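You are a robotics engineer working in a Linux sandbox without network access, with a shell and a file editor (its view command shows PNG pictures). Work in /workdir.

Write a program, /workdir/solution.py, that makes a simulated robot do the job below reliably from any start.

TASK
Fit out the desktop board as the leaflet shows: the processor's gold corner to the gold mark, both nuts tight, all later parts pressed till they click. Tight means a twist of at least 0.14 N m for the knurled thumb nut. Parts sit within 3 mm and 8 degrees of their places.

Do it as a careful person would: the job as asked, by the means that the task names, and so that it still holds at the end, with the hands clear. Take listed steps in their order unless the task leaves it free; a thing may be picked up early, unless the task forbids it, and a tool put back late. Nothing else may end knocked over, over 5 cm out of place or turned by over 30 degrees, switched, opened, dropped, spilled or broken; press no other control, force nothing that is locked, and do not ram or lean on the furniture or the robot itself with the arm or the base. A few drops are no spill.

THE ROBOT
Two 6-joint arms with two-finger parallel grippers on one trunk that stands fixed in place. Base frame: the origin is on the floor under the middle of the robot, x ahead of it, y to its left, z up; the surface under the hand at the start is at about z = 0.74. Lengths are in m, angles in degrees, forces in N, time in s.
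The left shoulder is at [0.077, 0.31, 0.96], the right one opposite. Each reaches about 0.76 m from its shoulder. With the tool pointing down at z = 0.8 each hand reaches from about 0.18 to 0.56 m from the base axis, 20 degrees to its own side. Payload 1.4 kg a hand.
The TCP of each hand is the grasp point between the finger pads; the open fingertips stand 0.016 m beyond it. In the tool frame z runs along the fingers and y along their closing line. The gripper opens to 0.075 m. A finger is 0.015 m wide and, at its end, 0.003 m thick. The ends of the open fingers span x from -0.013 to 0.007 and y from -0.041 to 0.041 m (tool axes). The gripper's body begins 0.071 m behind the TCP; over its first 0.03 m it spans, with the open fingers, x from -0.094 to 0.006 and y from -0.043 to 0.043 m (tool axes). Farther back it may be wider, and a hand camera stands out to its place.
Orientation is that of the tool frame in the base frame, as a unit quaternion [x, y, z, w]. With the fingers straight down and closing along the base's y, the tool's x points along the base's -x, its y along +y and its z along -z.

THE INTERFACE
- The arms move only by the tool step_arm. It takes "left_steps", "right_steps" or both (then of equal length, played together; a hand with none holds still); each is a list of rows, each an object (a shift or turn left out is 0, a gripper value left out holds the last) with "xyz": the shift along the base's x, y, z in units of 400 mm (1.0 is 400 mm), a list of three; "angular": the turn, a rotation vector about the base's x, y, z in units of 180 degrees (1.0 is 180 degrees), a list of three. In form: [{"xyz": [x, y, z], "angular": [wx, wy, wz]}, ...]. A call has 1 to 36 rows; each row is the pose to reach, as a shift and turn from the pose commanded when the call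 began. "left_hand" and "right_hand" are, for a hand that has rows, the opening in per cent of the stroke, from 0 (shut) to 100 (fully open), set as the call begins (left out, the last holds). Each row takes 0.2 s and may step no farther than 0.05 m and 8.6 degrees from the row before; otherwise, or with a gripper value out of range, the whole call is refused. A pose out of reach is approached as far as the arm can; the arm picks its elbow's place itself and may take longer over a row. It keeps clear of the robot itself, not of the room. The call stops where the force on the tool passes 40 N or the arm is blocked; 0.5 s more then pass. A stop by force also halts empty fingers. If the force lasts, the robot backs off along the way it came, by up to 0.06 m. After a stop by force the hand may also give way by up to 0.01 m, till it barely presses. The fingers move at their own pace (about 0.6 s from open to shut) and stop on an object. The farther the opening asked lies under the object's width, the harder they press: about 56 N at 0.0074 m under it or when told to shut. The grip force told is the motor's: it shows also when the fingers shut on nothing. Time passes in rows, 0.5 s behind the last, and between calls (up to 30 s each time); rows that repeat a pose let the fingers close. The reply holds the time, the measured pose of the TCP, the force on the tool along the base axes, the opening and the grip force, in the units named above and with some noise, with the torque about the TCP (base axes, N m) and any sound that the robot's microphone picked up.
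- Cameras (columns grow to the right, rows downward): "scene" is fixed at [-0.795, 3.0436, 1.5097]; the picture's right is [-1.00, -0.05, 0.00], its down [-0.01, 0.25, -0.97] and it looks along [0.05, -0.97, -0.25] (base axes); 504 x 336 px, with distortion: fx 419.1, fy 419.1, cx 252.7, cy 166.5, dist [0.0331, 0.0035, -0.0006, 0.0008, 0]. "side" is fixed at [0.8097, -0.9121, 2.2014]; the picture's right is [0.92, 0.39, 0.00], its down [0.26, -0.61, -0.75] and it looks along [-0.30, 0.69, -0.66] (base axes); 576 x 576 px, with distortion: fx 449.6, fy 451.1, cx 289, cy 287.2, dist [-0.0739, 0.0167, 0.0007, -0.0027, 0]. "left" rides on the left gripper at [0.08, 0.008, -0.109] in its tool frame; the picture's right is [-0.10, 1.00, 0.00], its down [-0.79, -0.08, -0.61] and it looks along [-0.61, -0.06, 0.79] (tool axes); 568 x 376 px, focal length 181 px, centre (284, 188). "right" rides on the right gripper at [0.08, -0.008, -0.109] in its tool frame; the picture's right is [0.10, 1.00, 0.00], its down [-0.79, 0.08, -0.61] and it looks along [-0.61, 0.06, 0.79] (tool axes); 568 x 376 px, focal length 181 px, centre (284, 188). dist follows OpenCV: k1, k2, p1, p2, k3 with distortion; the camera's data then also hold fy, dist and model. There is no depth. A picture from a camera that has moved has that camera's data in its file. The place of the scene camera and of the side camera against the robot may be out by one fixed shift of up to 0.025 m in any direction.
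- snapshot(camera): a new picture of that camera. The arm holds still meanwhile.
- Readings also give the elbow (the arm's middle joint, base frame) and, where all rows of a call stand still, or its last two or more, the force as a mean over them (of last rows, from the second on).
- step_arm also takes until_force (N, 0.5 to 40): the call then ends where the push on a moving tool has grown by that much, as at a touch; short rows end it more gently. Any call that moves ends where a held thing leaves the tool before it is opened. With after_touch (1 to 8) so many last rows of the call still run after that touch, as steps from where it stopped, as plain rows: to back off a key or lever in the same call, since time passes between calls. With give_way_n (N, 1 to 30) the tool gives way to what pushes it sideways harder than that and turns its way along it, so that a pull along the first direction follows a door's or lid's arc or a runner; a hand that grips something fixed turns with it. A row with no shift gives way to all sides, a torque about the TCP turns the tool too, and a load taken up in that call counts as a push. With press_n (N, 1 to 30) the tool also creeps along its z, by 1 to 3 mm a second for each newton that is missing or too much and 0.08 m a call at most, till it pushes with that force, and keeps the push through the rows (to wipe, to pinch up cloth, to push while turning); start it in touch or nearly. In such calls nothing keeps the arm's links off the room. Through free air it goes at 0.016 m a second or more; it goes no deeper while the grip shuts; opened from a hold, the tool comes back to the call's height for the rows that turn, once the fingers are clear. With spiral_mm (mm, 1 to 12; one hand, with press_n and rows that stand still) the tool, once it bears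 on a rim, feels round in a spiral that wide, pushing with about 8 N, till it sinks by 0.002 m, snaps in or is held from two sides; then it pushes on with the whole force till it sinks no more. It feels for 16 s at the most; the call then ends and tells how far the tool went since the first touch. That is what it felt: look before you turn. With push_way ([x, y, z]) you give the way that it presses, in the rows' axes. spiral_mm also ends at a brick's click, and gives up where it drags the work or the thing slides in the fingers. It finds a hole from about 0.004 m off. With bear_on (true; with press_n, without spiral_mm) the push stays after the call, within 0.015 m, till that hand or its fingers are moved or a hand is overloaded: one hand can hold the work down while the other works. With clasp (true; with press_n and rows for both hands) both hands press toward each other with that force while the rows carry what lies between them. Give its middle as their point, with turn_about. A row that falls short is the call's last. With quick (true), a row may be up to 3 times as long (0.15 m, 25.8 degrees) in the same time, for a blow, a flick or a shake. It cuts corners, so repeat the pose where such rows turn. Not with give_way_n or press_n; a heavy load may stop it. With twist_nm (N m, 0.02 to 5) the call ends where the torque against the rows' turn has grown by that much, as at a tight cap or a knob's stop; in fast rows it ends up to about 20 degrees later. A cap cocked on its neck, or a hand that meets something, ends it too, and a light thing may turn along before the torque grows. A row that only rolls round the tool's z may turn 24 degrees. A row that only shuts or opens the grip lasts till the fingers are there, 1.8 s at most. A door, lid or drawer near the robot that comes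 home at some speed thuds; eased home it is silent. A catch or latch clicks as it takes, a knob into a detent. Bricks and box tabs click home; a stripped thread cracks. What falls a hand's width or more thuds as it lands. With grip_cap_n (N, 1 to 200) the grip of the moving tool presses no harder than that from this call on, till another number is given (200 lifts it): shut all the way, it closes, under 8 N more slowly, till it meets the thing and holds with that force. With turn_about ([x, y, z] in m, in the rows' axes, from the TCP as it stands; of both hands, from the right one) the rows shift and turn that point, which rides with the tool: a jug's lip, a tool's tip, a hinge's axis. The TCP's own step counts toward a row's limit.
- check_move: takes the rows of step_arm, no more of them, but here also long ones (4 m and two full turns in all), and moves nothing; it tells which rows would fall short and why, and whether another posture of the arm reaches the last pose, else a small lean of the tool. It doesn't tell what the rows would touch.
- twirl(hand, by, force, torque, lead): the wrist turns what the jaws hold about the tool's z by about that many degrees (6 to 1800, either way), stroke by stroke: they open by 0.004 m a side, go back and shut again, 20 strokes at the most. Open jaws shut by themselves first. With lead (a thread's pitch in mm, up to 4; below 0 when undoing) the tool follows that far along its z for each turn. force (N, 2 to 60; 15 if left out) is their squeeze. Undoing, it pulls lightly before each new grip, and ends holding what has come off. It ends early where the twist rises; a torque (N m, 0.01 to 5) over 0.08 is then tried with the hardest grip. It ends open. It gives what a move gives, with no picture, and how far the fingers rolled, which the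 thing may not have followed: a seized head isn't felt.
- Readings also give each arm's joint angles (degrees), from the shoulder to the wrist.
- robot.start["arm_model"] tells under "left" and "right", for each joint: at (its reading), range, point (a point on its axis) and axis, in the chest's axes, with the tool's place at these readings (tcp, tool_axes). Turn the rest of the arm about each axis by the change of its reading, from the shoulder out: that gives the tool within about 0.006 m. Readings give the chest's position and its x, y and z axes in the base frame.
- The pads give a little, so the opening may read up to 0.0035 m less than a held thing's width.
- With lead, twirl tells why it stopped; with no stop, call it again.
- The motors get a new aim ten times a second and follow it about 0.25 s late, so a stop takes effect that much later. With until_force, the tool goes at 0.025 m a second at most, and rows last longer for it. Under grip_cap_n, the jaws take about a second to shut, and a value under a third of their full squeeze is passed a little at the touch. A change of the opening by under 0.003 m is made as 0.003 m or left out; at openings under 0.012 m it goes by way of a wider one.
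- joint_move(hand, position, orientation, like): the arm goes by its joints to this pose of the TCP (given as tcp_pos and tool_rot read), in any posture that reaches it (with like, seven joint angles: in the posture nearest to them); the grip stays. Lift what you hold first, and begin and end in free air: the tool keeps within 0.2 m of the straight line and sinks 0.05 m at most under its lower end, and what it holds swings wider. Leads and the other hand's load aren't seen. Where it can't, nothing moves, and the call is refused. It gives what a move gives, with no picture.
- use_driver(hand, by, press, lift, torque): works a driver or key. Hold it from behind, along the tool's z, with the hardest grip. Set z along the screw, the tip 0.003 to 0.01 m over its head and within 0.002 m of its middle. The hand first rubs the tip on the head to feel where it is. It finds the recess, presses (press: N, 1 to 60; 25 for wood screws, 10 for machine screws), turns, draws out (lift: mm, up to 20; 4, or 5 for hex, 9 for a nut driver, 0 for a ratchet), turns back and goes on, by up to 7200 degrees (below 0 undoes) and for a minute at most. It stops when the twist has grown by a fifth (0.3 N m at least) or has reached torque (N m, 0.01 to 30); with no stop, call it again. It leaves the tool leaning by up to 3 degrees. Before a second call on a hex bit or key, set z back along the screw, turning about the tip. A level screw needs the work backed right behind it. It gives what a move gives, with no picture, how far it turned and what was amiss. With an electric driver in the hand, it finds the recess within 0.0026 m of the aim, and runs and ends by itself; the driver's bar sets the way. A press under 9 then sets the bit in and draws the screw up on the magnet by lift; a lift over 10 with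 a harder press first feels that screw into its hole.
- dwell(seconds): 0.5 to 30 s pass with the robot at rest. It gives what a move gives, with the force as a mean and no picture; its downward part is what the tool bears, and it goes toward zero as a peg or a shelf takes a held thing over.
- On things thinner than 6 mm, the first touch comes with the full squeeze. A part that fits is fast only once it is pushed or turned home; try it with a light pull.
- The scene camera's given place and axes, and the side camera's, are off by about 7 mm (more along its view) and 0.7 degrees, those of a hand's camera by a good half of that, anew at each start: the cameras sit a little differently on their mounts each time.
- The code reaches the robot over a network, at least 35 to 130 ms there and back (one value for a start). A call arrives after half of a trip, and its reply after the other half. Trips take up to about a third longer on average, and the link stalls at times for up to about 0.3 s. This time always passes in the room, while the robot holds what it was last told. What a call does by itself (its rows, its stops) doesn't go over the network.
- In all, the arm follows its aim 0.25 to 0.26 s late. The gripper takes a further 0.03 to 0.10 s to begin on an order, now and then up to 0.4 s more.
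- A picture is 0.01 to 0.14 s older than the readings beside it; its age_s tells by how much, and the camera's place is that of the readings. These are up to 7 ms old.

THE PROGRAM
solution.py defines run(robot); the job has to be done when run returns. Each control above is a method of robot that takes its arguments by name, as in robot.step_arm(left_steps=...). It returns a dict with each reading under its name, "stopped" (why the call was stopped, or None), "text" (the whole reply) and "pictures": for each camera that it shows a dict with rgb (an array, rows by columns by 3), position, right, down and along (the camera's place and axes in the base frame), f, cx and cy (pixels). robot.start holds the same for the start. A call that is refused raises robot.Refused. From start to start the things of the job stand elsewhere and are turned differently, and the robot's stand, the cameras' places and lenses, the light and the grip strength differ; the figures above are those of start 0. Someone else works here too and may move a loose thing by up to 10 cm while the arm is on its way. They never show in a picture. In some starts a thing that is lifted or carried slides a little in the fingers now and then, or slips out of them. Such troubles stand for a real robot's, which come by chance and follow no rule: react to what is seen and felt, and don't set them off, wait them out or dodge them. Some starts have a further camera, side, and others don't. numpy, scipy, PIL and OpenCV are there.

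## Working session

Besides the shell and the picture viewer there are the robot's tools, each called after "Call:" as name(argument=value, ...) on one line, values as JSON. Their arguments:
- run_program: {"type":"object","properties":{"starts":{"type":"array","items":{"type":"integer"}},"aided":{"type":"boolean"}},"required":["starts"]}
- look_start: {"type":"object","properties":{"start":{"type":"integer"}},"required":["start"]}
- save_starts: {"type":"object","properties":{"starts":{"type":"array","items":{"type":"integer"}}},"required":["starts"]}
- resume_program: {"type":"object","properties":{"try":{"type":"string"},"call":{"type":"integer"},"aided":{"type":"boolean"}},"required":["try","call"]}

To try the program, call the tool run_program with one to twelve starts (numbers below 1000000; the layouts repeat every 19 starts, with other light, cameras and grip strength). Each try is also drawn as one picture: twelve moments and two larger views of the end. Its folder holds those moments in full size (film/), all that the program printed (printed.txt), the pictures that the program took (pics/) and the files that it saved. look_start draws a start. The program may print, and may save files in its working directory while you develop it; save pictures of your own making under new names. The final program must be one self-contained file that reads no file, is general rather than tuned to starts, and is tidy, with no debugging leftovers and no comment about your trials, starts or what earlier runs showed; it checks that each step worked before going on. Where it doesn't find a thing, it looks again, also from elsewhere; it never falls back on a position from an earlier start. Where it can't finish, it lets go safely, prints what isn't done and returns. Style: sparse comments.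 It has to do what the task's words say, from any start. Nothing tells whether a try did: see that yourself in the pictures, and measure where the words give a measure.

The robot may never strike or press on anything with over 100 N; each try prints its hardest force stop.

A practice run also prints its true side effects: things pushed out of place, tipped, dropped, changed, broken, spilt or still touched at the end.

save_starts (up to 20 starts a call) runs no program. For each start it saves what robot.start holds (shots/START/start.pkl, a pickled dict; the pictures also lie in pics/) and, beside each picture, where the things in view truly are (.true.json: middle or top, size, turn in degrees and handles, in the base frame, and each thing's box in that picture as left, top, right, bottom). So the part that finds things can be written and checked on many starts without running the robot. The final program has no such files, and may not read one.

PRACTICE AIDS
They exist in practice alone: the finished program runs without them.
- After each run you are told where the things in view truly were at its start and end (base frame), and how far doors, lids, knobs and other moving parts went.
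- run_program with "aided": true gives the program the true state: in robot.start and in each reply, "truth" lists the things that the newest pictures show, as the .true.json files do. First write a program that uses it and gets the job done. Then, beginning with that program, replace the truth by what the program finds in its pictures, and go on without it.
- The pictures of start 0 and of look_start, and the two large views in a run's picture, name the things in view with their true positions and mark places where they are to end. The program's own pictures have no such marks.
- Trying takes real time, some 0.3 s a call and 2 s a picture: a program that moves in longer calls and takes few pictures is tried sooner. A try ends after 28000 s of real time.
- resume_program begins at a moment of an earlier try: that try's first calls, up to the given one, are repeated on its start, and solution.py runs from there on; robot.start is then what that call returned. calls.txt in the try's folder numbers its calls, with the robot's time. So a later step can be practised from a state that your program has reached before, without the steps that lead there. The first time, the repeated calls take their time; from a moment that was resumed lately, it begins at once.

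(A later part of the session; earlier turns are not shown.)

```bash
cd /workdir; cat src/o_pick.py src/p_seat.py
```

```text
# ---------------------------------------------------------------- taking hold

def squared(G, planned):
    """A measured grasp as the closing fingers leave it: centred between them and square to them."""
    miss = planned @ inv(G)
    slip, turned = ANCHOR - apply(miss, ANCHOR), -rotvec(miss[:3, :3])[1]
    return pose(ry(turned), ANCHOR + slip * (1, 0, 1)) @ shifted(planned, -ANCHOR)


class Beside:
    """The room beside a hand that holds a part in the air."""

    def __init__(self, terrain, hand):
        self.terrain, self.hand, self.from_tool, self.from_part = terrain, hand, inv(hand.tool), inv(hand.load)

    def clearance(self, poses, balls):
        points, model = apply(poses, balls[:, :3]), self.hand.part.model
        beyond = abs(apply(self.from_part, points) - model.middle) - (model.high - model.low) / 2
        gaps = np.min([*hand_distance(apply(self.from_tool, points), self.hand.opening), norm(np.maximum(beyond, 0))], 0)
        return np.minimum((gaps - balls[:, 3]).min(1), self.terrain.clearance(poses, balls))

    def way_out(self, T, opening):
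        """How far open fingers have to draw back to be clear."""
        depths = np.arange(0.008, 0.06, 0.002)
        swept = np.vstack([opened(FINGER_BALLS, opening * share) for share in (0, 0.5, 1)])
        clear = self.clearance(T @ pose(p=-np.outer(depths, Z)), swept) > 0.005
        return depths[clear.argmax() if clear.any() else -1]


class Handler(Lookout):
    """Picks parts up, passes them from hand to hand and lays them down."""

    library = {}

    def grasps(self, kind):
        if kind not in self.library:
            self.library = {kind: grasps_of(kind)}
        return self.library[kind]

    def widest(self, T, width, terrain, least):
        """The widest opening up to 16 mm over a width that leaves the fingers room."""
        slacks = np.linspace(least, 0.016, 6)
        room = terrain.clearance(shifted(T, 0.004 * Z), opened(FINGER_BALLS, width + slacks))
        return min(width + slacks[np.argmax(np.minimum(np.minimum(room, 0.006), slacks / 2) + 0.01 * slacks)], 0.075)

    def approach(self, hand, part, grasp, room, way, depth, doubt, around):
        """Brings the open fingers round a part from depth away. Tells whether the part was there."""
        for tries in range(7):
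            view = self.look(hand)
            fit = Fit(part.model, part.T, doubt(part.T), [view], view.hand + around, (1, 1) if tries else (2, 1, 1))
            note('again', fit.share, fit.count, difference(fit.T, part.T), view=view, show=[(part.model, fit.T)])
            if fit.share < 0.3:
                return False
            part.T = fit.T
            T = part.T @ inv(grasp.G[0])
            hand.run_in(T, room, way, depth)
            miss = apply(inv(T) @ hand.tool, ANCHOR) - ANCHOR
            note('arrive', miss)
            if norm(miss * (1, 0.4, 1)) < 0.0015 + 0.0003 * tries or tries == 6:
                return True
            hand.glide(shifted(T, -way * (depth + 0.008)), 0.012)

    def close(self, hand, part, grasp):
        hand.grip(0)
        note('shut', hand.opening, grasp.width, hand.reply[hand.side + '_finger_force'])
        if not -0.005 < hand.opening - grasp.width[0] < 0.003 or hand.opening < 0.0004:
            return False
        hand.part, part.state = part, 'held'
        hand.grasp = Grasps(squared(inv(hand.tool) @ part.T, grasp.G[0])[None], grasp.width, grasp.cost)
        hand.prior = hand.grasp.G[0].copy()
        return True

    def pick(self, part, planner):
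        """Takes the part from where it lies. Tells the hand that holds it, if one does."""
        grasps, scene, kind = planner.grasps, self.scene, part.kind
        around, terrain, loose = planner.terrain, scene.terrain(), scene.loose(part)
        poses = part.T @ kind.twins[:1 if kind.turns else None]
        rate = lambda side, choice: rate_stations(self.cal, side, choice, poses, around, PICKING, loose)
        rated = {side: rate(side, grasps) for side in SIDE}
        step = planner.best({side: (grasps, rated[side][0] + grasps.cost, planner.ends[side] - grasps.cost) for side in SIDE})
        if step.side is None:
            raise Stuck('there is no way to get the %s to its place' % kind.name)
        hand, width = self.hands[step.side], step.grasp.width[0]
        part.T = poses[rate(step.side, step.grasp)[1][0]]
        T = part.T @ inv(step.grasp.G[0])
        opening = self.widest(T, width, around, PICKING)
        depth = np.arange(0.008, 0.07, 0.004)
        depth = depth[np.argmax(terrain.clearance(shifted(T, np.outer(depth, Z)), hand_balls(opening + 0.004)) - 0.007 > -depth / 15)]
        depth = max(depth, apply(part.T, kind.hull)[:, 2].max() - apply(T, FINGER_BALLS[:, :3])[:, 2].min() + 0.003)
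        note('pick', kind.name, step.side, step.cost, T, width, opening, depth, step.taker is not None)
        self.go(hand, shifted(T, (depth + 0.012) * Z), terrain, opening)
        if not self.approach(hand, part, step.grasp, terrain, -Z, depth, lambda T: lying_doubt(part, T, 2, 0.8, 0.7, 1.5), scene.around([part])):
            return None
        held = self.close(hand, part, step.grasp)
        if not held:
            hand.grip(opening)
        hand.glide(shifted(hand.tool, (depth + 0.012) * Z))
        return hand if held else None

    def hand_over(self, giver, step, terrain):
        """Passes the part to the other hand. Tells the hand that then holds it."""
        taker, part, scene = giver.other, giver.part, self.scene
        self.go(giver, step.meeting, terrain)
        self.in_hand(giver, [giver.look()], scene.around())
        part.T, width = giver.load, step.taker.width[0]
        T = part.T @ inv(step.taker.G[0])
        opening, room = min(width + HANDING, 0.075), Beside(terrain, giver)
        depth = room.way_out(T, opening)
        note('hand over', giver.side, giver.tool, T, width, depth, hands_apart(giver.grasp, step.taker))
        taker.travel(T @ pose(p=-max(STAND_OFF, depth + 0.015) * Z), terrain, opening)
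        doubt = lambda T: about(T, apply(T, part.model.middle), spread(1.8, 1.2))
        taken = self.approach(taker, part, step.taker, room, T[:3, 2], depth, doubt, scene.around()) and self.close(taker, part, step.taker)
        keeper, leaver = (taker, giver) if taken else (giver, taker)
        leaver.part = None
        leaver.grip(min((giver.grasp.width[0] if taken else width) + HANDING, 0.075))
        depth = Beside(terrain, keeper).way_out(leaver.tool, leaver.opening)
        leaver.glide(leaver.tool @ pose(p=-max(STAND_OFF, depth + 0.015) * Z))
        leaver.park(terrain)
        return keeper

    def release(self, hand, T, terrain, state):
        part, hand.part, hand.droop = hand.part, None, np.zeros(6)
        hand.grip(self.widest(hand.tool, hand.grasp.width[0], terrain, LETTING_GO))
        part.T, part.state = T, state
        depth = apply(T, part.kind.hull)[:, 2].max() - apply(hand.tool, FINGER_BALLS[:, :3])[:, 2].min()
        hand.glide(shifted(hand.tool, (depth + 0.02) * Z))

    def lay_down(self, hand):
        """Puts the held part on a free place of the mat."""
        scene, kind, terrain = self.scene, hand.part.kind, self.scene.terrain()
        spots = apply(scene.board, np.array(list(itertools.product(*[np.arange(*b, 0.025) for b in scene.mat.T], [0]))))
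        spots[:, 2] = TABLE_Z
        spots = spots[(terrain.height(spots, -2) < TABLE_Z + 0.001) & (norm(spots - shoulder(hand.side)) < 0.65)]
        for rests in (kind.rests, RESTS):
            poses = np.vstack([kind.lying(rest, np.arange(12)[:, None] * 30 * DEG, spots).reshape(-1, 4, 4) for rest in rests])
            outline = apply(poses, kind.hull[::3])
            poses = poses[terrain.height(outline, 4).max(1) < TABLE_Z + 0.001]
            cost, at = rate_stations(self.cal, hand.side, hand.grasp, shifted(poses, 0.002 * Z), terrain, LETTING_GO)
            if np.isfinite(cost[0]):
                T = poses[at[0]]
                self.go(hand, shifted(T, 0.002 * Z) @ inv(hand.grasp.G[0]), terrain)
                hand.sink(hand.load[2, 3] - T[2, 3] + 0.001, T[:3, 3])
                return self.release(hand, T, terrain, 'loose')
        raise Stuck('there is no place to lay the %s down' % kind.name)


# ---------------------------------------------------------------- seating

SEARCH = MM * np.array([(0, 0, 0)] * 2 + [(r * np.cos(a), r * np.sin(a), 0) for r, a in zip(
    0.6 * np.sqrt(np.arange(2, 24)), np.arange(22) * 137.5 * DEG)])
TIP = np.array([-0.75, 0, 14.6]) * MM
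NUT_OPENING, PITCH, STROKE_STEP, LOOSE_TURNS, MOST_TURNS = 0.032, 0.0008, 6.9 * DEG, 5.9, 12


class Fitter(Handler):
    """Sets parts into their seats, presses them home and turns the nuts."""

    def line_up(self, hand, entry, terrain, board):
        """Brings the part just over its entry, so that the shoulder alone will lower it in. Tells the board's pose."""
        def miss():
            point = apply(board, entry[:3, 3])
            swing, gap = jacobian(hand.side, hand.q, point)[:3, 1], hand.load[:3, 3] - point
            note('line up', (gap - swing * gap[2] / swing[2])[:2], gap[2])
            return norm(gap - swing * gap[2] / swing[2]) + max(-gap[2], 0) + max(gap[2] - 0.008, 0)

        for tries in range(10):
            q = self.cal.readings(hand.side, board @ entry @ inv(hand.grasp.G[0]))
            q[1] += 0.004 / jacobian(hand.side, q, apply(board, entry[:3, 3]))[2, 1]
            hand.run_in(self.cal.tool(hand.side, q), terrain)
            if miss() < 0.0011 + 0.0001 * tries:
                board = self.sight_seat(hand)
                if miss() < 0.0007 + 0.0001 * tries:
                    break
        return board

    def seat(self, hand, seat, terrain, offsets):
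        """Tries to set the held part into a seat, which is given in the board's frame. Tells whether it went in and was let go."""
        part, kind = hand.part, hand.part.kind
        entry, stop, first = shifted(seat, kind.entry * Z), shifted(seat, kind.stop * Z), hand.grasp.G[0].copy()
        self.go(hand, shifted(self.scene.board @ entry, 0.02 * Z) @ inv(first), terrain)
        self.watch(hand, shifted(hand.tool, -0.018 * Z), terrain)
        board = self.sight_seat(hand, True)
        for offset in offsets:
            slid = difference(inv(hand.grasp.G[0]), inv(first))
            if norm(slid[3:]) > 8 * DEG:
                break
            board = self.line_up(hand, shifted(entry, offset), terrain, board)
            point, clicks = apply(board, seat[:3, 3]), hand.clicks
            home = self.cal.readings(hand.side, board @ shifted(stop, offset) @ inv(hand.grasp.G[0]))
            hand.push(5, point, hand.sink(hand.load[2, 3] - point[2] - kind.entry + 0.001, point))
            hand.push(10, point, home)
            inside = hand.clicks > clicks
            if not inside:
                felt = hand.load[2, 3] - point[2] + 0.0023
                seen = self.sight_seat(hand)
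                miss = difference(hand.load, seen @ seat)
                note('peck', offset, felt, miss, hand.force)
                inside = (felt + 2 * miss[2]) / 3 < (kind.entry + kind.stop) / 2 + 0.0005 and norm(miss[:2]) < 0.0025
            if inside and kind.clicks:
                hand.press(point, home, clicks)
            hand.relax(point)
            if inside and kind.clicks and hand.clicks == clicks:
                seen = self.sight_seat(hand)
                miss = difference(hand.load, seen @ seat)
                inside = miss[2] < kind.entry - 0.0007 and norm(miss[:2]) < 0.002
                note('no click', miss, inside)
            if inside or hand.clicks > clicks:
                self.release(hand, self.scene.board @ stop, terrain, 'seated')
                part.fast = hand.clicks > clicks
                return True
            hand.glide(shifted(hand.tool, (point[2] + kind.entry + 0.01 - hand.load[2, 3]) * Z))
        hand.glide(shifted(hand.tool, 0.02 * Z))
        return False

    def sits(self, hand, part):
        """Looks whether a part that was let go sits in its seat, or so that a press can bring it home."""
        scene, kind, view = self.scene, part.kind, hand.look()
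        fit = self.board_in(hand, view)
        board = fit.T if fit.share > 0.5 else scene.board
        shift = board @ inv(scene.board)
        around = [(model, shift @ T) for model, T in scene.around([part])]
        T, views = shift @ part.T, [view] + self.side_views(hand, board)
        fit = max((Fit(part.model, T, lying_doubt(part, T, size, size, 2 * size, 2 * size), views, lambda v: v.hand + around, rounds)
                   for size, rounds in ((1, (1, 1)), (4, (3, 2, 1, 1)))), key=lambda f: f.share - 30 * norm(f.T[:3, 3] - T[:3, 3]))
        miss, angle = fit.T[:3, 3] - T[:3, 3], kind.apart(fit.T, T)[1]
        for view in views: note('sits', fit.share, difference(fit.T, T), view=view, show=[(part.model, fit.T)])
        high, askew = (kind.entry, 8 * DEG) if kind.clicks else (min(kind.entry / 2, 0.003), 3.5 * DEG)
        if fit.share > 0.4 and norm(miss[:2]) < 0.002 and miss[2] < high and angle < askew:
            return True
        part.T, part.state = inv(shift) @ fit.T, 'astray'
        return False

    def press_home(self, part):
        """Presses on a part with the shut fingers till it clicks."""
        terrain, found = self.scene.terrain(), []
        top = part.T[:3, 3].copy()
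        top[2] = terrain.height(top, 2)
        yaw, tilt, roll = [g.ravel() * DEG for g in np.meshgrid(np.arange(-30, 31, 15), np.arange(-20, 56, 5), np.arange(-90, 91, 30))]
        for hand in self.hands.values():
            R = pointing(np.arctan2(*(top - shoulder(hand.side))[1::-1]) + yaw, tilt, roll)
            T = pose(R, top - R @ TIP + np.outer(abs(R[:, 2, :2]) @ (0.00625, 0.0027), Z))
            room = np.minimum(*[self.cal.reach(hand.side, shifted(T, rise * Z))[1] for rise in (0, 0.02)])
            free = terrain.clearance(shifted(T, 0.005 * Z), hand_balls(0)[12:])
            cost = np.where((room > DEG) & (free > 0.003), 2 * lack(room, 12 * DEG) + 2 * lack(free, 0.008), np.inf)
            cost += abs(tilt) + 0.3 * abs(roll) + abs(yaw * tilt) + 2 * norm(top - shoulder(hand.side))
            found.append((cost.min(), hand, T[cost.argmin()]))
        cost, hand, T = min(found, key=lambda f: f[0])
        if not np.isfinite(cost):
            raise Stuck('the %s is out of reach for a press' % part.kind.name)
        self.go(hand, shifted(T, 0.02 * Z), terrain, 0)
        fit, clicks = self.board_in(hand, self.look(hand)), hand.clicks
        if fit.share > 0.5:
            T = fit.T @ inv(self.scene.board) @ T
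        for tries in range(4):
            hand.run_in(shifted(T, 0.004 * Z), terrain)
            if norm(hand.tool[:2, 3] - T[:2, 3]) < 0.0015:
                break
        point = apply(T, TIP)
        home = hand.sink(hand.tool[2, 3] - T[2, 3], point)
        hand.push(8, point, home)
        hand.press(point, home, clicks)
        for force in (35, 42):
            if hand.clicks == clicks:
                hand.shove(force, point, home)
        hand.relax(point)
        hand.glide(shifted(hand.tool, 0.02 * Z))
        part.fast = hand.clicks > clicks
        note('pressed', hand.side, T, part.fast)

    def strokes(self, part, home):
        """The hand that can turn a nut the farthest at one go, and its poses in the nut's frame from first to last."""
        terrain, found = self.scene.terrain([part]), []
        for hand, depth, tilt in itertools.product(self.hands.values(), (0.012, 0.009, 0.006), np.arange(-20, 51, 5) * DEG):
            radial = np.arctan2(*(home[:3, 3] - shoulder(hand.side))[1::-1])
            R = pointing(radial + np.arange(22, -23, -1) * STROKE_STEP, tilt)
            T = pose(R, home[:3, 3] + (part.model.high[2] - depth) * Z - R @ ANCHOR)
            room = np.minimum(*[self.cal.reach(hand.side, shifted(T, rise * Z))[1] for rise in (0, 0.03)])
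            free = terrain.clearance(T, hand_balls(NUT_OPENING))
            ease = np.minimum(room / (20 * DEG), free / 0.008)
            for count in (7, 11, 15, 19):
                least = np.lib.stride_tricks.sliding_window_view(ease, count).min(1)
                if least.max() > 0.2:
                    worth = np.log(count) - 2 * lack(least.max(), 1) + 60 * depth - 0.4 * abs(tilt)
                    found.append((worth, hand, inv(home) @ T[least.argmax():][:count]))
        if not found:
            raise Stuck('the nut is out of reach')
        return max(found, key=lambda f: f[0])[1:]

    def screw(self, part, most):
        """Turns a nut stroke by stroke, till it has made so many turns or is tight."""
        home = self.scene.board @ part.seat
        hand, stroke = self.strokes(part, home)
        terrain, stops = self.scene.terrain(), 0
        height = lambda: max(part.kind.stop - PITCH * part.turns, 0)
        note('strokes', hand.side, len(stroke), home @ stroke[0])
        self.go(hand, shifted(home @ stroke[0], (height() + 0.03) * Z), terrain, NUT_OPENING)
        fit = self.board_in(hand, self.look(hand))
        place = pose(home[:3, :3], apply(fit.T, part.seat[:3, 3])) if fit.share > 0.5 else home
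        hand.run_in(shifted(place @ stroke[0], height() * Z), terrain, -Z, 0.02)
        while True:
            path = [self.cal.readings(hand.side, T) for T in shifted(place @ stroke, height() * Z)]
            gap = hand.tool[:3, 3] - self.cal.tool(hand.side, path[0])[:3, 3]
            hand.grip(0)
            start = hand.tool
            aims = [aim + hand.bearing(-3 * Z, place[:3, 3], q) - hand.aim_for(q) for aim, q in zip(hand.ahead(path), path[1:])]
            reply = hand.drive(aims, twist_nm=0.2 + 0.08 * stops)
            turned = -difference(hand.tool, start)[5]
            part.turns += turned / (2 * np.pi)
            note('stroke', gap, hand.opening, turned / DEG, reply[hand.side + '_ft_torque'][2] * 100, part.turns)
            stops = stops + 1 if 'torque' in (reply['stopped'] or '') else 0
            if stops == 2 or part.turns > most:
                break
            back = path[:max(int(turned / STROKE_STEP), 1)][::-1]
            hand.drive([hand.aim_for(hand.q)] * 3 + hand.ahead([hand.q] + back), opening=NUT_OPENING)
        hand.drive([hand.aim_for(hand.q)] * 3, opening=NUT_OPENING)
        hand.glide(shifted(hand.tool, 0.035 * Z))
        part.T = shifted(home, height() * Z)
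        if part.turns > MOST_TURNS:
            raise Stuck('a nut does not get tight')
```

```bash
cd /workdir; cat src/q_job.py src/z_dev.py x9.py n.sh
```

```text
# ---------------------------------------------------------------- the job

class Job(Fitter):
    def fetch(self, part, seats):
        """Picks a part up. Tells the hand that holds it, and the planner for its further way."""
        kind, scene = part.kind, self.scene
        for _ in range(4):
            self.locate(part)
            planner = Planner(self.cal, self.grasps(kind), scene.board @ seats, scene.terrain([part]))
            hand = self.pick(part, planner)
            if hand:
                return hand, planner
        raise Stuck('the %s could not be picked up' % kind.name)

    def arrange(self, hand, planner):
        """Passes the part on till a hand can seat it. Tells that hand, and which of the planner's seats it can reach."""
        for _ in range(6):
            self.in_hand(hand, [hand.look()], self.scene.around())
            for short in (0, 0.002):
                cost, twin = rate_stations(self.cal, hand.side, hand.grasp, shifted(planner.seats, short * Z), planner.terrain, LETTING_GO)
                if np.isfinite(cost[0]):
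                    break
            step = planner.best({hand.side: (hand.grasp, np.zeros(1), cost + 1500 * short)})
            note('next', cost, short, step.cost, step.taker is not None)
            if step.side is None:
                break
            if step.taker is None:
                return hand, twin[0]
            hand = self.hand_over(hand, step, planner.terrain)
        raise Stuck('there is no way to get the %s to its place' % hand.part.kind.name)

    def attempt(self, part, seat):
        """One try to bring a part into its seat and make it fast."""
        kind, seats = part.kind, seat @ part.kind.twins
        hand, planner = self.fetch(part, seats)
        for offsets in np.split(SEARCH, 3):
            hand, twin = self.arrange(hand, planner)
            if self.seat(hand, seats[twin], planner.terrain, offsets):
                break
        else:
            raise Stuck('the %s does not go into its place' % kind.name)
        if part.fast or not self.sits(hand, part):
            return
        if kind.clicks:
            self.press_home(part)
            if not part.fast:
                part.state = 'astray'
        elif kind.stop:
            part.seat, part.turns = seat, 0
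            others = [p for p in self.scene.parts if p.kind is kind and p is not part and p.state == 'seated']
            for nut in [part] + others:
                self.screw(nut, MOST_TURNS if others else LOOSE_TURNS)

    def fit_part(self, part, seat):
        for tries in range(4):
            try:
                self.attempt(part, seat)
            except Slipped as slip:
                note('SLIP', part.kind.name, slip.hand.load)
                self.mislay(slip.hand)
            except Stuck as trouble:
                note('STUCK', str(trouble))
                holders = [hand for hand in self.hands.values() if hand.part is part]
                if holders:
                    self.lay_down(holders[0])
                if tries or not holders:
                    raise
            if part.state == 'seated':
                return
        raise Stuck('the %s does not stay in its place' % part.kind.name)

    def mislay(self, hand):
        """Gives up a part that has left the fingers."""
        part, place = hand.part, apply(hand.load, hand.part.model.middle)
        hand.part = None
        part.lose(np.r_[place[:2], TABLE_Z + 0.01])
        hand.glide(shifted(hand.tool, 0.02 * Z))

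import pickle, time, os
np.set_printoptions(precision=2, suppress=True, linewidth=170)
class Budget(Exception): pass
LIMIT = []; LOG = []; NOW = [0, 0]; SHOTS = []
class Spy:
    def __init__(s, robot, n=0): s._r, s.start, s.Refused, s.n = robot, robot.start, robot.Refused, n
    def __getattr__(s, name):
        def call(**kw):
            s.n += 1
            if LIMIT and s.n > LIMIT[0]: LIMIT.clear(); s.n -= 1; raise Budget()
            r = getattr(s._r, name)(**kw)
            NOW[:] = s.n, r.get('t', NOW[1])
            t = ' | '.join(x for x in extra(r).split(' | ') if 'allow a turn' not in x and 'so far' not in x).replace('; the commanded pose is now the measured one','') if name != 'snapshot' else ''
            if t: note('!!', t[:300])
            LOG.append((s.n, name, {k: v for k, v in kw.items() if 'steps' not in k}, {k: v for k, v in r.items() if k != 'pictures'}))
            return r
        return call
    def __reduce__(s): return (int, (s.n,))
def extra(r):
    return ' | '.join(l for l in r['text'].split('\n') if not re.match(r'(t:|chest|(left|right)[_ ](tcp_pos|tool_rot|ft_|grip_w|finger_f|joint|elbow|mean))', l))
def plain(o): return {k: v for k, v in o.__dict__.items()}
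import sys,types
def _register():
    m=sys.modules['sol']=types.ModuleType('sol');m.__dict__.update(globals())
    for c in list(globals().values()):
        if isinstance(c,type) and c.__module__==__name__: c.__module__='sol'
        if isinstance(c,types.FunctionType) and c.__module__==__name__: c.__module__='sol'
def dump(o,name): _register();pickle.dump(o,open(name,'wb'))
class _Load(pickle.Unpickler):
    def find_class(s,m,n): return globals()[n] if m in('sol','__main__') and n in globals() else super().find_class(m,n)
def undump(name): _register();return _Load(open(name,'rb')).load()
def mmdeg(d): return np.r_[d[:3]*1e3,d[3:]/DEG]

def fmt(a):
    if isinstance(a,list) and a and isinstance(a[0],float): return ' '.join('%.1f'%x for x in a)+';'
    if isinstance(a,(list,tuple)): return '('+' '.join(fmt(x) for x in a)+')'
    if isinstance(a,np.ndarray):
        if a.shape==(4,4): return 'at%s z%s y%s'%((a[:3,3]*1e3).round().astype(int),a[:3,2].round(2),a[:3,1].round(2))
        if a.shape==(6,) and a.dtype.kind=='i': return ''.join('+' if x>0 else '-' for x in a)
        if a.shape==(6,): return str(mmdeg(a).round(1))
        return str((a*1e3).round(1))+'mm' if a.dtype.kind=='f' and abs(a).max()<.09 else str(a.round(2))
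    if isinstance(a,(float,np.floating)): return '%.1fmm'%(a*1e3) if 0<abs(a)<.09 else '%.2f'%a if abs(a)<20 else '%.0f'%a
    return str(a)
RUNS=[]
def note(*a,view=None,show=()):
    if a[0]=='run': return RUNS.append(a[1:])
    open('notes.txt','a').write('%d %.0fs '%tuple(NOW)+' '.join(fmt(x) for x in a)+'\n')
    if view is not None: SHOTS.append((NOW[0],a[0],dict(plain(view),hand=None,backdrop=None,strange=None,blocked=None,pixels=cv2.imencode('.jpg',view.pixels,[1,96,cv2.IMWRITE_JPEG_SAMPLING_FACTOR,cv2.IMWRITE_JPEG_SAMPLING_FACTOR_444])[1]),[([k.name for k in JOB[0].kinds if k.model is m],T) for m,T in show]))
JOB=[]
def save(job,name='state',logs=True):
    lib=job.library;job.library={}
    for v in job.scene.views if job.scene else []: v.backdrop=v.strange=None
    views=job.scene.views if job.scene and not logs else None
    if views: job.scene.views=[]
    dump(job,name+'.pkl');job.library=lib
    if views: job.scene.views=views
    if logs: dump((SHOTS,LOG),'log.pkl');dump(RUNS,'runs.pkl')
    note('saved',name,'cpu %.0f'%time.process_time())
def resume(robot,path):
    KINDS=leaflet();job=undump(path);spy=Spy(robot,job.hands['left'].robot);JOB[:]=[job]
    for h in job.hands.values(): h.robot=spy
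    for k in job.kinds:
        new=[n for st in KINDS for n in st if n.name==k.name][0];k.__dict__.update(new.__dict__)
    for p in job.scene.parts: p.model=p.kind.model
    return job
def begin(robot):
    job=Job(Spy(robot));JOB[:]=[job];return job
def fit(job,name,k=0):
    part=[p for p in job.scene.parts if p.kind.name==name][k];job.fit_part(part,part.kind.seats[k]);save(job,'after_'+name.replace(' ','_')+str(k or ''))

def shot(view,name): cv2.imwrite(name+'.png',view.pixels[::-1,::-1,::-1])

def guard(job,f):
    import traceback
    try: f()
    except Exception as e: note('EXC',traceback.format_exc()[-500:] if not isinstance(e,Stuck) else repr(e));print('EXC',repr(e)[:200],NOW)
    save(job)
def nth(job,name,k):
    kind=[q for q in job.kinds if q.name==name][0];return [p for p in job.scene.parts if p.kind is kind][k]

def whole(job,names=None,skip=(),budget=170):
    import traceback
    res=[];ghosts=[]
    for kind in job.kinds:
        for k,seat in enumerate(kind.seats):
            part=nth(job,kind.name,k)
            if names and not any(kind.name.startswith(n) for n in names) and part.state!='seated':
                job.scene.walls.append((kind.model,job.scene.board@seat));continue
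            if part.state=='seated' or kind.name in skip: continue
            note('=====',kind.name,k);t=NOW[0];LIMIT[:]=[t+budget+(160 if kind.stop else 0)]
            try: job.fit_part(part,seat);res.append('%s:%d'%(kind.name[:4],NOW[0]-t));LIMIT.clear()
            except Exception as e:
                LIMIT.clear();note('EXC',traceback.format_exc()[-600:] if not isinstance(e,(Stuck,Budget)) else repr(e));res.append('%s:FAIL'%kind.name[:4].upper())
                for h in job.hands.values():
                    if h.part is not None:
                        try: h.glide(shifted(h.tool,.02*Z));job.lay_down(h)
                        except Exception as e:
                            note('DROPPED',repr(e))
                            if h.part is not None: h.part.lose(None);h.part=None
                            h.grip(.075)
                if kind.name=='cooler': skip=skip+('thumb nut','fan')
            save(job,'after_'+kind.name.replace(' ','_')+str(k or ''),False)
    note('RESULT',' '.join(res));print(' '.join(res));save(job)
def run(robot):
    job=begin(robot)
    guard(job,lambda:(job.survey(),save(job,'after_survey'),whole(job)))
#!/bin/sh
# n.sh RUN from to : notes between calls
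awk -v a=${2:-0} -v b=${3:-99999} '$1+0>=a && $1+0<=b || !($1+0)' /workdir/runs/$1*/notes.txt | cut -d' ' -f1,3- | sed 's/  */ /g; s/\[ /[/g' | cut -c1-170
```

```bash
cd /workdir; for s in 4 8 3 7; do echo "--- $s"; grep -E "=====|EXC|STUCK|SLIP|DROPPED|gone" runs/034_start$s/notes.txt | cut -d' ' -f1,3- | cut -c1-110 | tr '\n' ';' | sed 's/===== /\n/g' | grep -E "EXC|STUCK|SLIP|DROP|gone"; done
```

```text
--- 4
thumb nut 0;142 STUCK the left arm met something on its way;159 STUCK the left arm met something on its way;165 EXC Stuck('the left arm met something on its way');165 
long heat sink 0;474 STUCK there is no way to get the long heat sink to its place;557 EXC Budget();561 DROPPED Stuck('the right arm met something on its way');562 
long heat sink 1;732 EXC Budget();732 
security module 0;1255 EXC Budget();1259 DROPPED Stuck('the left arm met something on its way');1260 
buzzer 0;1288 STUCK the right arm met something on its way;1290 EXC Stuck('the right arm met something on its way');1295 
start button 0;1465 EXC Budget();1465 
network card 0;1688 EXC Budget();1692 DROPPED Stuck('the left arm met something on its way');1693 
video card 0;1695 STUCK there is no way to get the video card to its place;1695 EXC Stuck('there is no way to get the video card to its place');
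--- 8
clock cell 0;942 EXC Budget();949 
security module 0;1139 STUCK there is no way to get the security module to its place;1139 EXC Stuck('there is no way to get the security module to its place');1139 
buzzer 0;1185 STUCK there is no way to get the buzzer to its place;1185 EXC Stuck('there is no way to get the buzzer to its place');1185 
wireless module 0;1272 STUCK the wireless module could not be picked up;1272 EXC Stuck('the wireless module could not be picked up');1272 
network card 0;1402 STUCK there is no way to get the network card to its place;1442 EXC Budget();1448 
video card 0;1451 STUCK there is no way to get the video card to its place;1451 EXC Stuck('there is no way to get the video card to its place');
--- 3
thumb nut 1;322 STUCK there is no way to get the thumb nut to its place;322 EXC Stuck('there is no way to get the thumb nut to its place');322 
square heat sink 0;522 STUCK there is no way to get the square heat sink to its place;524 EXC Stuck('the left arm met something on its way');527 DROPPED Stuck('the left arm met something on its way');528 
long heat sink 0;698 EXC Budget();704 
clock cell 0;785 EXC ~^^^^^^^^^^^^^^^^^^^^^^^^^^^^^^^;791 
memory stick 0;943 STUCK the memory stick could not be picked up;943 EXC Stuck('the memory stick could not be picked up');943 
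buzzer 0;1243 STUCK there is no way to get the buzzer to its place;1243 EXC Stuck('there is no way to get the buzzer to its place');1243 
start button 0;1309 STUCK there is no way to get the start button to its place;1311 EXC Stuck('the left arm met something on its way');1314 DROPPED Stuck('the left arm met something on its way');1315 
network card 0;1480 STUCK the right arm met something on its way;1480 EXC Stuck('the right arm met something on its way');1480 
video card 0;1483 STUCK there is no way to get the video card to its place;1483 EXC Stuck('there is no way to get the video card to its place');
--- 7
processor 0;71 EXC ~^^^^^^^^^^^^^^^^^^^^^^^^^^^^^^^;77 
thumb nut 0;156 STUCK the left arm met something on its way;296 
fan 0;503 EXC ~^^^^^^^^^^^^^^^^^^^^^^^^^^^^^^^;509 
security module 0;1029 STUCK the left arm met something on its way;1029 EXC Stuck('the left arm met something on its way');1029 
buzzer 0;1032 gone wireless module [ 0.32 -0.14  0.76];1199 EXC Budget();1199 
network card 0;1361 STUCK the left arm met something on its way;1477 EXC Budget();1477 
video card 0;1480 STUCK there is no way to get the video card to its place;1480 EXC Stuck('there is no way to get the video card to its place');
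```

```bash
cd /workdir; ./n.sh 034_start4 135 165; grep -A8 "EXC ~" runs/034_start7/notes.txt | head -24 | cut -c1-150; grep -A12 "EXC ~" runs/034_start3/notes.txt | head -12| cut -c1-150
```

```text
135 arrive [0.1 -0.3 0.2]mm
136 shut 17.7mm [19.5]mm 51
138 in hand ((0.90 106)) [1.2 0.2 0.3 0.1 0.2 0.1]
138 next [38.6]mm 0 38.6mm False
140 watch at[280 104 839] z[0.43 -0.19 -0.88] y[0.69 -0.57 0.45]
141 !! left hand out of reach, approached as far as the arm can: row 23 (row 23: the arm would meet the robot's body; short by 0.011 m and 4.0 degrees)
142 STUCK the left arm met something on its way
150 board 0.68 294 [0.5 0.2 1.8 0.9 -0.7 -0.5]
150 examine thumb nut ((0.93 86 0.68) (0.95 76 0.63)) at[283 -184 740] z[-0. 0.01 1. ] y[0.15 0.99 -0.01]
150 pick thumb nut right 0.42 at[283 -185 757] z[0. -0.01 -1. ] y[-0.99 0.15 -0. ] 19.5mm 35.5mm 24.3mm False
153 board 0.69 299 [0.8 1.4 1.3 0.2 -0.1 -0.1]
153 again 0.94 90 [1.1 0.6 -0.2 0.1 -0.1 0. ]
154 arrive [-0.3 -0.7 -0.2]mm
155 shut 18.4mm [19.5]mm 50
157 in hand ((0.87 85)) [-0.5 0.1 -0.3 0. -0.2 -0. ]
157 next [19.3]mm 0 19.3mm False
158 watch at[280 103 839] z[0.43 -0.19 -0.88] y[0.69 -0.57 0.45]
159 !! left hand out of reach, approached as far as the arm can: row 23 (row 23: the arm would meet the robot's body; short by 0.012 m and 4.0 degrees)
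159 STUCK the left arm met something on its way
165 EXC Stuck('the left arm met something on its way')
165 saved after_thumb_nut cpu 60
165 ===== thumb nut 1
71 185s EXC ~^^^^^^^^^^^^^^^^^^^^^^^^^^^^^^^
  File "solution.py", line 558, in strongest
    keep = np.flatnonzero((strength[v, u] >= sample(strength, at + normals)) &
                                             ~~~~~~^^^^^^^^^^^^^^^^^^^^^^^^
  File "solution.py", line 490, in sample
    values = cv2.remap(image, flat[..., 0], flat[..., 1], cv2.INTER_LINEAR, borderMode=cv2.BORDER_REPLICATE)
cv2.error: OpenCV(4.12.0) /io/opencv/modules/imgproc/src/imgwarp.cpp:1713: error: (-215:Assertion failed) dst.cols < SHRT_MAX && dst.rows < SHRT_MAX &


--
503 1351s EXC ~^^^^^^^^^^^^^^^^^^^^^^^^^^^^^^^
  File "solution.py", line 558, in strongest
    keep = np.flatnonzero((strength[v, u] >= sample(strength, at + normals)) &
                                             ~~~~~~^^^^^^^^^^^^^^^^^^^^^^^^
  File "solution.py", line 490, in sample
    values = cv2.remap(image, flat[..., 0], flat[..., 1], cv2.INTER_LINEAR, borderMode=cv2.BORDER_REPLICATE)
cv2.error: OpenCV(4.12.0) /io/opencv/modules/imgproc/src/imgwarp.cpp:1713: error: (-215:Assertion failed) dst.cols < SHRT_MAX && dst.rows < SHRT_MAX &


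785 1694s EXC ~^^^^^^^^^^^^^^^^^^^^^^^^^^^^^^^
  File "solution.py", line 558, in strongest
    keep = np.flatnonzero((strength[v, u] >= sample(strength, at + normals)) &
                                             ~~~~~~^^^^^^^^^^^^^^^^^^^^^^^^
  File "solution.py", line 490, in sample
    values = cv2.remap(image, flat[..., 0], flat[..., 1], cv2.INTER_LINEAR, borderMode=cv2.BORDER_REPLICATE)
cv2.error: OpenCV(4.12.0) /io/opencv/modules/imgproc/src/imgwarp.cpp:1713: error: (-215:Assertion failed) dst.cols < SHRT_MAX && dst.rows < SHRT_MAX &


791 1709s saved after_clock_cell cpu 143
791 1709s ===== stick drive 0
794 1721s board 0.81 352 [ 1.2 -1.6 -0.3 -0.  -0.  -0.2]
```

```bash
cd /workdir; cat src/b_render.py src/d_track.py
```

```text
# ---------------------------------------------------------------- solids and their pictures

WIDTH, HEIGHT, FOCAL = 568, 376, 181.0
CENTRE = np.array([283.5, 187.5])


class Solid:
    """A convex body within planes. One that isn't hard is only a mark on another."""

    def __init__(self, normals, offsets, corners, colour, hard=True):
        self.normals, self.offsets, self.corners, self.colour, self.hard = normals, offsets, corners, colour, hard


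def prism(outline, axis, extent, colour, hard=True):
    """A polygon drawn out along an axis. Here and below lengths are given in mm."""
    outline = np.array(outline, float) * MM
    i, j = (axis + 1) % 3, (axis + 2) % 3
    edges = np.roll(outline, -1, 0) - outline
    out = np.c_[edges[:, 1], -edges[:, 0]] / norm(edges)[:, None]
    out *= np.sign(out[0] @ (outline[0] - outline.mean(0)))
    low, high = sorted(np.array(span(extent)) * MM)
    normals, corners = np.zeros((len(out) + 2, 3)), np.zeros((2 * len(out), 3))
    normals[:-2, [i, j]], normals[-2:, axis] = out, (-1, 1)
    corners[:, [i, j]], corners[:, axis] = np.tile(outline, (2, 1)), np.repeat([low, high], len(out))
    return Solid(normals, np.r_[(out * outline).sum(1), -low, high], corners, colour, hard)


def taper(first, last, colour, hard=True):
    """The body between two level rectangles, each given as x bounds, y bounds and z."""
    corners = np.array([[(x, y, z) for x, y in ((a, c), (b, c), (b, d), (a, d))] for (a, b), (c, d), z in (first, last)]) * MM
    normals = np.vstack([np.cross(np.roll(corners[0], -1, 0) - corners[0], corners[1] - corners[0]), Z, Z])
    points = np.vstack([corners[0], corners[:, 0]])
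    normals *= (np.sign(((points - corners.mean((0, 1))) * normals).sum(1)) / norm(normals))[:, None]
    return Solid(normals, (normals * points).sum(1), corners.reshape(8, 3), colour, hard)


def span(extent):
    return (-extent / 2, extent / 2) if np.isscalar(extent) else tuple(extent)


def box(x, y, z, colour, at=(0, 0), hard=True):
    """Each extent is a pair of bounds, or one size about the middle."""
    (x0, x1), (y0, y1) = np.add(span(x), at[0]), np.add(span(y), at[1])
    return prism([(x0, y0), (x1, y0), (x1, y1), (x0, y1)], 2, z, colour, hard)


def disc(at, diameter, extent, colour, axis=2, hard=True, sides=12):
    angles = (np.arange(sides) + 0.5) * 2 * np.pi / sides
    outline = np.add(at, 1.015 * diameter / 2 * np.c_[np.cos(angles), np.sin(angles)])
    return prism(outline, axis, extent, colour, hard)


class Model:
    def __init__(self, solids):
        self.solids = solids
        self.normals = np.vstack([s.normals for s in solids])
        self.offsets = np.concatenate([s.offsets for s in solids])
        self.colours = np.vstack([np.tile(s.colour, (len(s.offsets), 1)) for s in solids]).astype(np.float32)
        self.ends = np.cumsum([0] + [len(s.offsets) for s in solids])
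        self.bounds = np.array([(s.corners.min(0), s.corners.max(0)) for s in solids])
        self.boxes = np.array([list(itertools.product(*b.T)) for b in self.bounds])
        self.low, self.high = self.bounds[:, 0].min(0), self.bounds[:, 1].max(0)
        self.middle = (self.low + self.high) / 2
        self.corners = np.vstack([s.corners for s in solids])
        self.hulls = [s.corners for s in solids if s.hard]


def project(camera, points):
    local = (points - camera[:3, 3]) @ camera[:3, :3]
    return local[..., :2] / np.maximum(local[..., 2:], 0.004) * FOCAL + CENTRE


def rays(camera, pixels):
    return np.concatenate([(pixels - CENTRE) / FOCAL, np.ones_like(pixels[..., :1])], -1) @ camera[:3, :3].T


def window(camera, points, margin):
    pixels = project(camera, points)
    low = np.clip(pixels.min(0) - margin, 0, (WIDTH, HEIGHT)).astype(int)
    high = np.clip(pixels.max(0) + margin + 1, 0, (WIDTH, HEIGHT)).astype(int)
    return (*low, *high)


def shade(normals):
    return 0.66 + 0.34 * normals[:, 2:]


def render(things, camera, frame, zoom=2):
    """Face colours, and the face, inverse depth and thing at each subpixel. things: (model, pose) pairs."""
    u0, v0, u1, v1 = frame
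    size = np.array([u1 - u0, v1 - v0]) * zoom
    us, vs = [((start + (np.arange(n) + 0.5) / zoom - 0.5 - c) / FOCAL).astype(np.float32)
              for start, n, c in zip((u0, v0), size, CENTRE)]
    near = np.zeros(size[::-1], np.float32)
    face = np.zeros(size[::-1], np.int32)
    colours, owners = [np.zeros((1, 3))], [-1]
    for index, (model, T) in enumerate(things):
        M = inv(camera) @ T
        normals = model.normals @ M[:3, :3].T
        offsets = model.offsets + normals @ M[:3, 3]
        planes = (normals / np.where(abs(offsets) < 1e-7, 1e-7, offsets)[:, None]).astype(np.float32)
        corners = model.boxes @ M[:3, :3].T + M[:3, 3]
        pixels = (project(np.eye(4), corners) - (u0, v0) + 0.5) * zoom
        lows, highs = np.clip(pixels.min(1), 0, size).astype(int), np.clip(pixels.max(1) + 1, 0, size).astype(int)
        for k in np.flatnonzero((highs > lows).all(1) & (corners[..., 2].max(1) > 0.004)):
            (a, b), (c, d) = lows[k], highs[k]
            ids = np.arange(model.ends[k], model.ends[k + 1])
            front = offsets[ids] <= -1e-7
            if not front.any():
                continue
            P = planes[ids, :, None, None]
            w = (P[:, 0] * us[a:c] + P[:, 2]) + P[:, 1] * vs[b:d, None]
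            entry = w[front].min(0)
            hit = (entry > w[~front].max(0)) & (entry > near[b:d, a:c])
            np.copyto(near[b:d, a:c], entry, where=hit)
            for n in np.flatnonzero(front):
                np.copyto(face[b:d, a:c], ids[n] + len(owners), where=hit & (w[n] == entry))
        colours.append(model.colours * shade(model.normals @ T[:3, :3].T))
        owners += [index] * len(offsets)
    return np.vstack(colours).astype(np.float32), face, near, np.array(owners)[face]


def shrink(image, zoom):
    return cv2.resize(image.astype(np.float32), (image.shape[1] // zoom, image.shape[0] // zoom),
                      interpolation=cv2.INTER_AREA)


def blur(image, sigma):
    return cv2.GaussianBlur(image, (0, 0), sigma)


# ---------------------------------------------------------------- fitting a model to pictures

class View:
    """One picture of a hand camera with the state of its arm."""

    def __init__(self, side, rgb, q, lag, opening):
        self.side, self.pixels, self.q, self.lag, self.opening = side, rgb, q, lag, opening
        self.camera = self.tool = self.doubt = self.board = self.other = self.backdrop = self.strange = None
        self.hand = []
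        self.gain = np.ones(3, np.float32)
        self.blocked = np.zeros((HEIGHT, WIDTH), np.uint8)

    def crop(self, frame):
        return self.pixels[frame[1]:frame[3], frame[0]:frame[2]].astype(np.float32) / self.gain


def sample(image, points):
    flat = points.reshape(len(points), -1, 2).astype(np.float32)
    values = cv2.remap(image, flat[..., 0], flat[..., 1], cv2.INTER_LINEAR, borderMode=cv2.BORDER_REPLICATE)
    return values.reshape(points.shape[:-1] + image.shape[2:])


def surroundings(real, cover, scale=1.0):
    """The picture with the covered pixels filled in from around them."""
    known = cv2.erode((cover < 0.01).astype(np.float32), np.ones((2 * int(scale + 1) + 1,) * 2))
    total, weight = 1e-6 * real.mean((0, 1)), 1e-6
    for sigma, share in ((2.5 * scale, 1), (8 * scale, 0.02)):
        total = total + share * blur(real * known[..., None], sigma)
        weight = weight + share * blur(known, sigma)[..., None]
    return total / weight


def tint(colours, face, zoom, behind, real, usable):
    """Draws the face colours toward those in the picture."""
    rows = face.ravel()
    fine = lambda image: cv2.resize(image, face.shape[::-1], interpolation=cv2.INTER_NEAREST)
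    area = np.bincount(rows, fine(usable.astype(np.float32)).ravel(), len(colours))[:, None] / zoom ** 2
    fitted = colours.copy()
    for _ in range(3):
        miss = (real - blur(shrink(fitted[face], zoom) + behind, 0.6)) * usable[..., None]
        sums = np.stack([np.bincount(rows, fine(miss[..., c].copy()).ravel(), len(colours)) for c in range(3)], 1)
        fitted[1:] += ((1.3 * sums / zoom ** 2 + 1.5 * (colours - fitted)) / (area + 3))[1:]
    return fitted


class Edges:
    """Points on the visible edges of a model, each with its likeliest offsets in the picture."""

    STEP, HALF = 0.5, 6

    def __init__(self, view, model, T, others, reach, scale=1.0, adapt=False, most=500):
        self.camera, self.count = view.camera, 0
        frame = window(view.camera, apply(T, model.corners), reach + 6 * scale)
        if min(frame[2] - frame[0], frame[3] - frame[1]) < 8:
            return
        zoom = 3 if (frame[2] - frame[0]) * (frame[3] - frame[1]) < 16000 else 2
        colours, face, near, owner = render([(model, T)] + others, view.camera, frame, zoom)
        real, cover = view.crop(frame), shrink(owner >= 0, zoom)
        behind = (1 - cover)[..., None] * surroundings(real, cover, scale)
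        if adapt:
            colours = tint(colours, face, zoom, behind, real, view.blocked[frame[1]:frame[3], frame[0]:frame[2]] == 0)
        expected = blur(shrink(colours[face], zoom) + behind, 0.8 * scale)
        real = blur(real, 0.8 * np.sqrt(scale ** 2 - 0.6))
        kernel = np.ones((2 * zoom + 1,) * 2)
        own, rest = [cv2.dilate(near * mask, kernel)[zoom // 2::zoom, zoom // 2::zoom] for mask in (owner == 0, owner > 0)]
        usable = (own > 0) & (rest < own * 1.002) & (view.blocked[frame[1]:frame[3], frame[0]:frame[2]] == 0)
        usable[:3], usable[-3:], usable[:, :3], usable[:, -3:] = False, False, False, False
        at, normals = self.strongest(expected, usable, scale, most)
        self.count = len(at)
        if self.count:
            self.pixels, self.normals, self.scale = at + frame[:2], normals, scale
            depth = 1 / own[at[:, 1].astype(int), at[:, 0].astype(int)]
            self.points = apply(inv(T), view.camera[:3, 3] + rays(view.camera, self.pixels) * depth[:, None])
            self.match(expected, real, at, reach)

    @staticmethod
    def strongest(image, usable, scale, most):
        gx, gy = [cv2.Scharr(image, cv2.CV_32F, *d) / 32 for d in ((1, 0), (0, 1))]
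        xx, yy, xy = (gx * gx).sum(2), (gy * gy).sum(2), (gx * gy).sum(2)
        strength = np.sqrt(xx + yy) * scale / np.sqrt(abs(image.mean(2)) + 20)
        v, u = np.nonzero(usable & (strength > 0.55))
        at = np.c_[u, v].astype(float)
        if not len(at):
            return at, at
        angle = 0.5 * np.arctan2(2 * xy[v, u], xx[v, u] - yy[v, u])
        normals = np.c_[np.cos(angle), np.sin(angle)]
        keep = np.flatnonzero((strength[v, u] >= sample(strength, at + normals)) &
                              (strength[v, u] >= sample(strength, at - normals)))
        keep = np.random.default_rng(0).permutation(keep)[:most]
        return at[keep], normals[keep]

    def match(self, expected, real, at, reach):
        step = self.STEP * self.scale
        n = int(np.ceil(reach / step)) + 1
        along = self.normals[:, ::-1] * (1, -1) * self.scale

        def profiles(image, half):
            line = at[:, None] + self.normals[:, None] * (np.arange(-half, half + 1) * step)[:, None]
            return sum(sample(image, line + k * along[:, None]) for k in (-1, 0, 1)) / 3

        weights = np.exp(-0.5 * (np.arange(-self.HALF, self.HALF + 1) / 3.2) ** 2).astype(np.float32)
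        weights /= weights.sum()
        want = profiles(expected, self.HALF).transpose(0, 2, 1)
        seen = np.lib.stride_tricks.sliding_window_view(profiles(real, self.HALF + n), len(weights), 1)
        want, seen = want - (want @ weights)[..., None], seen - (seen @ weights)[..., None]
        power = ((want ** 2) @ weights).sum(1)[:, None]
        score = np.einsum('nck,nsck->ns', want * weights, seen) / np.sqrt(
            power * (((seen ** 2) @ weights).sum(2) + 0.06 * power + 6))
        left, middle, right = score[:, :-2], score[:, 1:-1], score[:, 2:]
        peaks = np.where((middle >= left) & (middle > right), middle, 0)
        offsets = (np.arange(1 - n, n) + 0.5 * (right - left) / np.maximum(2 * middle - left - right, 1e-6)) * step
        best = np.argsort(-peaks, 1)[:, :3]
        self.offsets = np.take_along_axis(offsets, best, 1)
        self.quality = np.clip((np.take_along_axis(peaks, best, 1) - 0.4) / 0.5, 0, 1) ** 2

    def linearise(self, T):
        """Present offsets of the points, and their change with a step of the model."""
        world = apply(T, self.points)
        local = (world - self.camera[:3, 3]) @ self.camera[:3, :3]
        ray = local[:, :2] / local[:, 2:]
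        slope = np.c_[self.normals, -(self.normals * ray).sum(1)] * FOCAL / local[:, 2:] @ self.camera[:3, :3].T
        offsets = ((ray * FOCAL + CENTRE - self.pixels) * self.normals).sum(1)
        return offsets, np.c_[slope, np.cross(world - T[:3, 3], slope)]


class Fit:
    """The pose that best fits the edges, its covariance, and the share of edges that agree."""

    def __init__(self, model, prior, covariance, views, others=(), rounds=(1, 1), start=None, most=500):
        self.T, self.covariance = (prior if start is None else start), covariance
        self.information, self.share, self.count = np.zeros((6, 6)), 0.0, 0
        precision = np.linalg.inv(covariance)
        for k, scale in enumerate(rounds):
            reach = scale * (6 if k == 0 or scale > 1 else 3)
            sets = [Edges(v, model, self.T, list(others(v) if callable(others) else others), reach, scale,
                          scale == 1 and (k > 0 or len(rounds) == 1), most) for v in views]
            sets = [e for e in sets if e.count]
            if not sets:
                return
            self.solve(sets, prior, precision, scale, reach / 2)

    def solve(self, sets, prior, precision, scale, width):
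        offsets, quality = np.vstack([e.offsets for e in sets]), np.vstack([e.quality for e in sets])
        for sigma in np.r_[np.geomspace(width, 0.45 * scale, 6), [0.45 * scale] * 2]:
            now, J = [np.concatenate(a) for a in zip(*[e.linearise(self.T) for e in sets])]
            error = offsets - now[:, None]
            likely = quality * np.exp(-0.5 * (error / sigma) ** 2)
            likely /= likely.sum(1, keepdims=True) + 0.15
            weight = likely.sum(1)
            noise = (2.2 * sigma) ** 2
            self.information = (J.T * weight) @ J / noise
            self.covariance = np.linalg.inv(self.information + precision)
            pull = J.T @ (likely * error).sum(1) / noise + precision @ difference(prior, self.T)
            self.T = moved(self.T, self.covariance @ pull)
        self.share, self.count = weight.mean() * 1.15, weight.sum()
```

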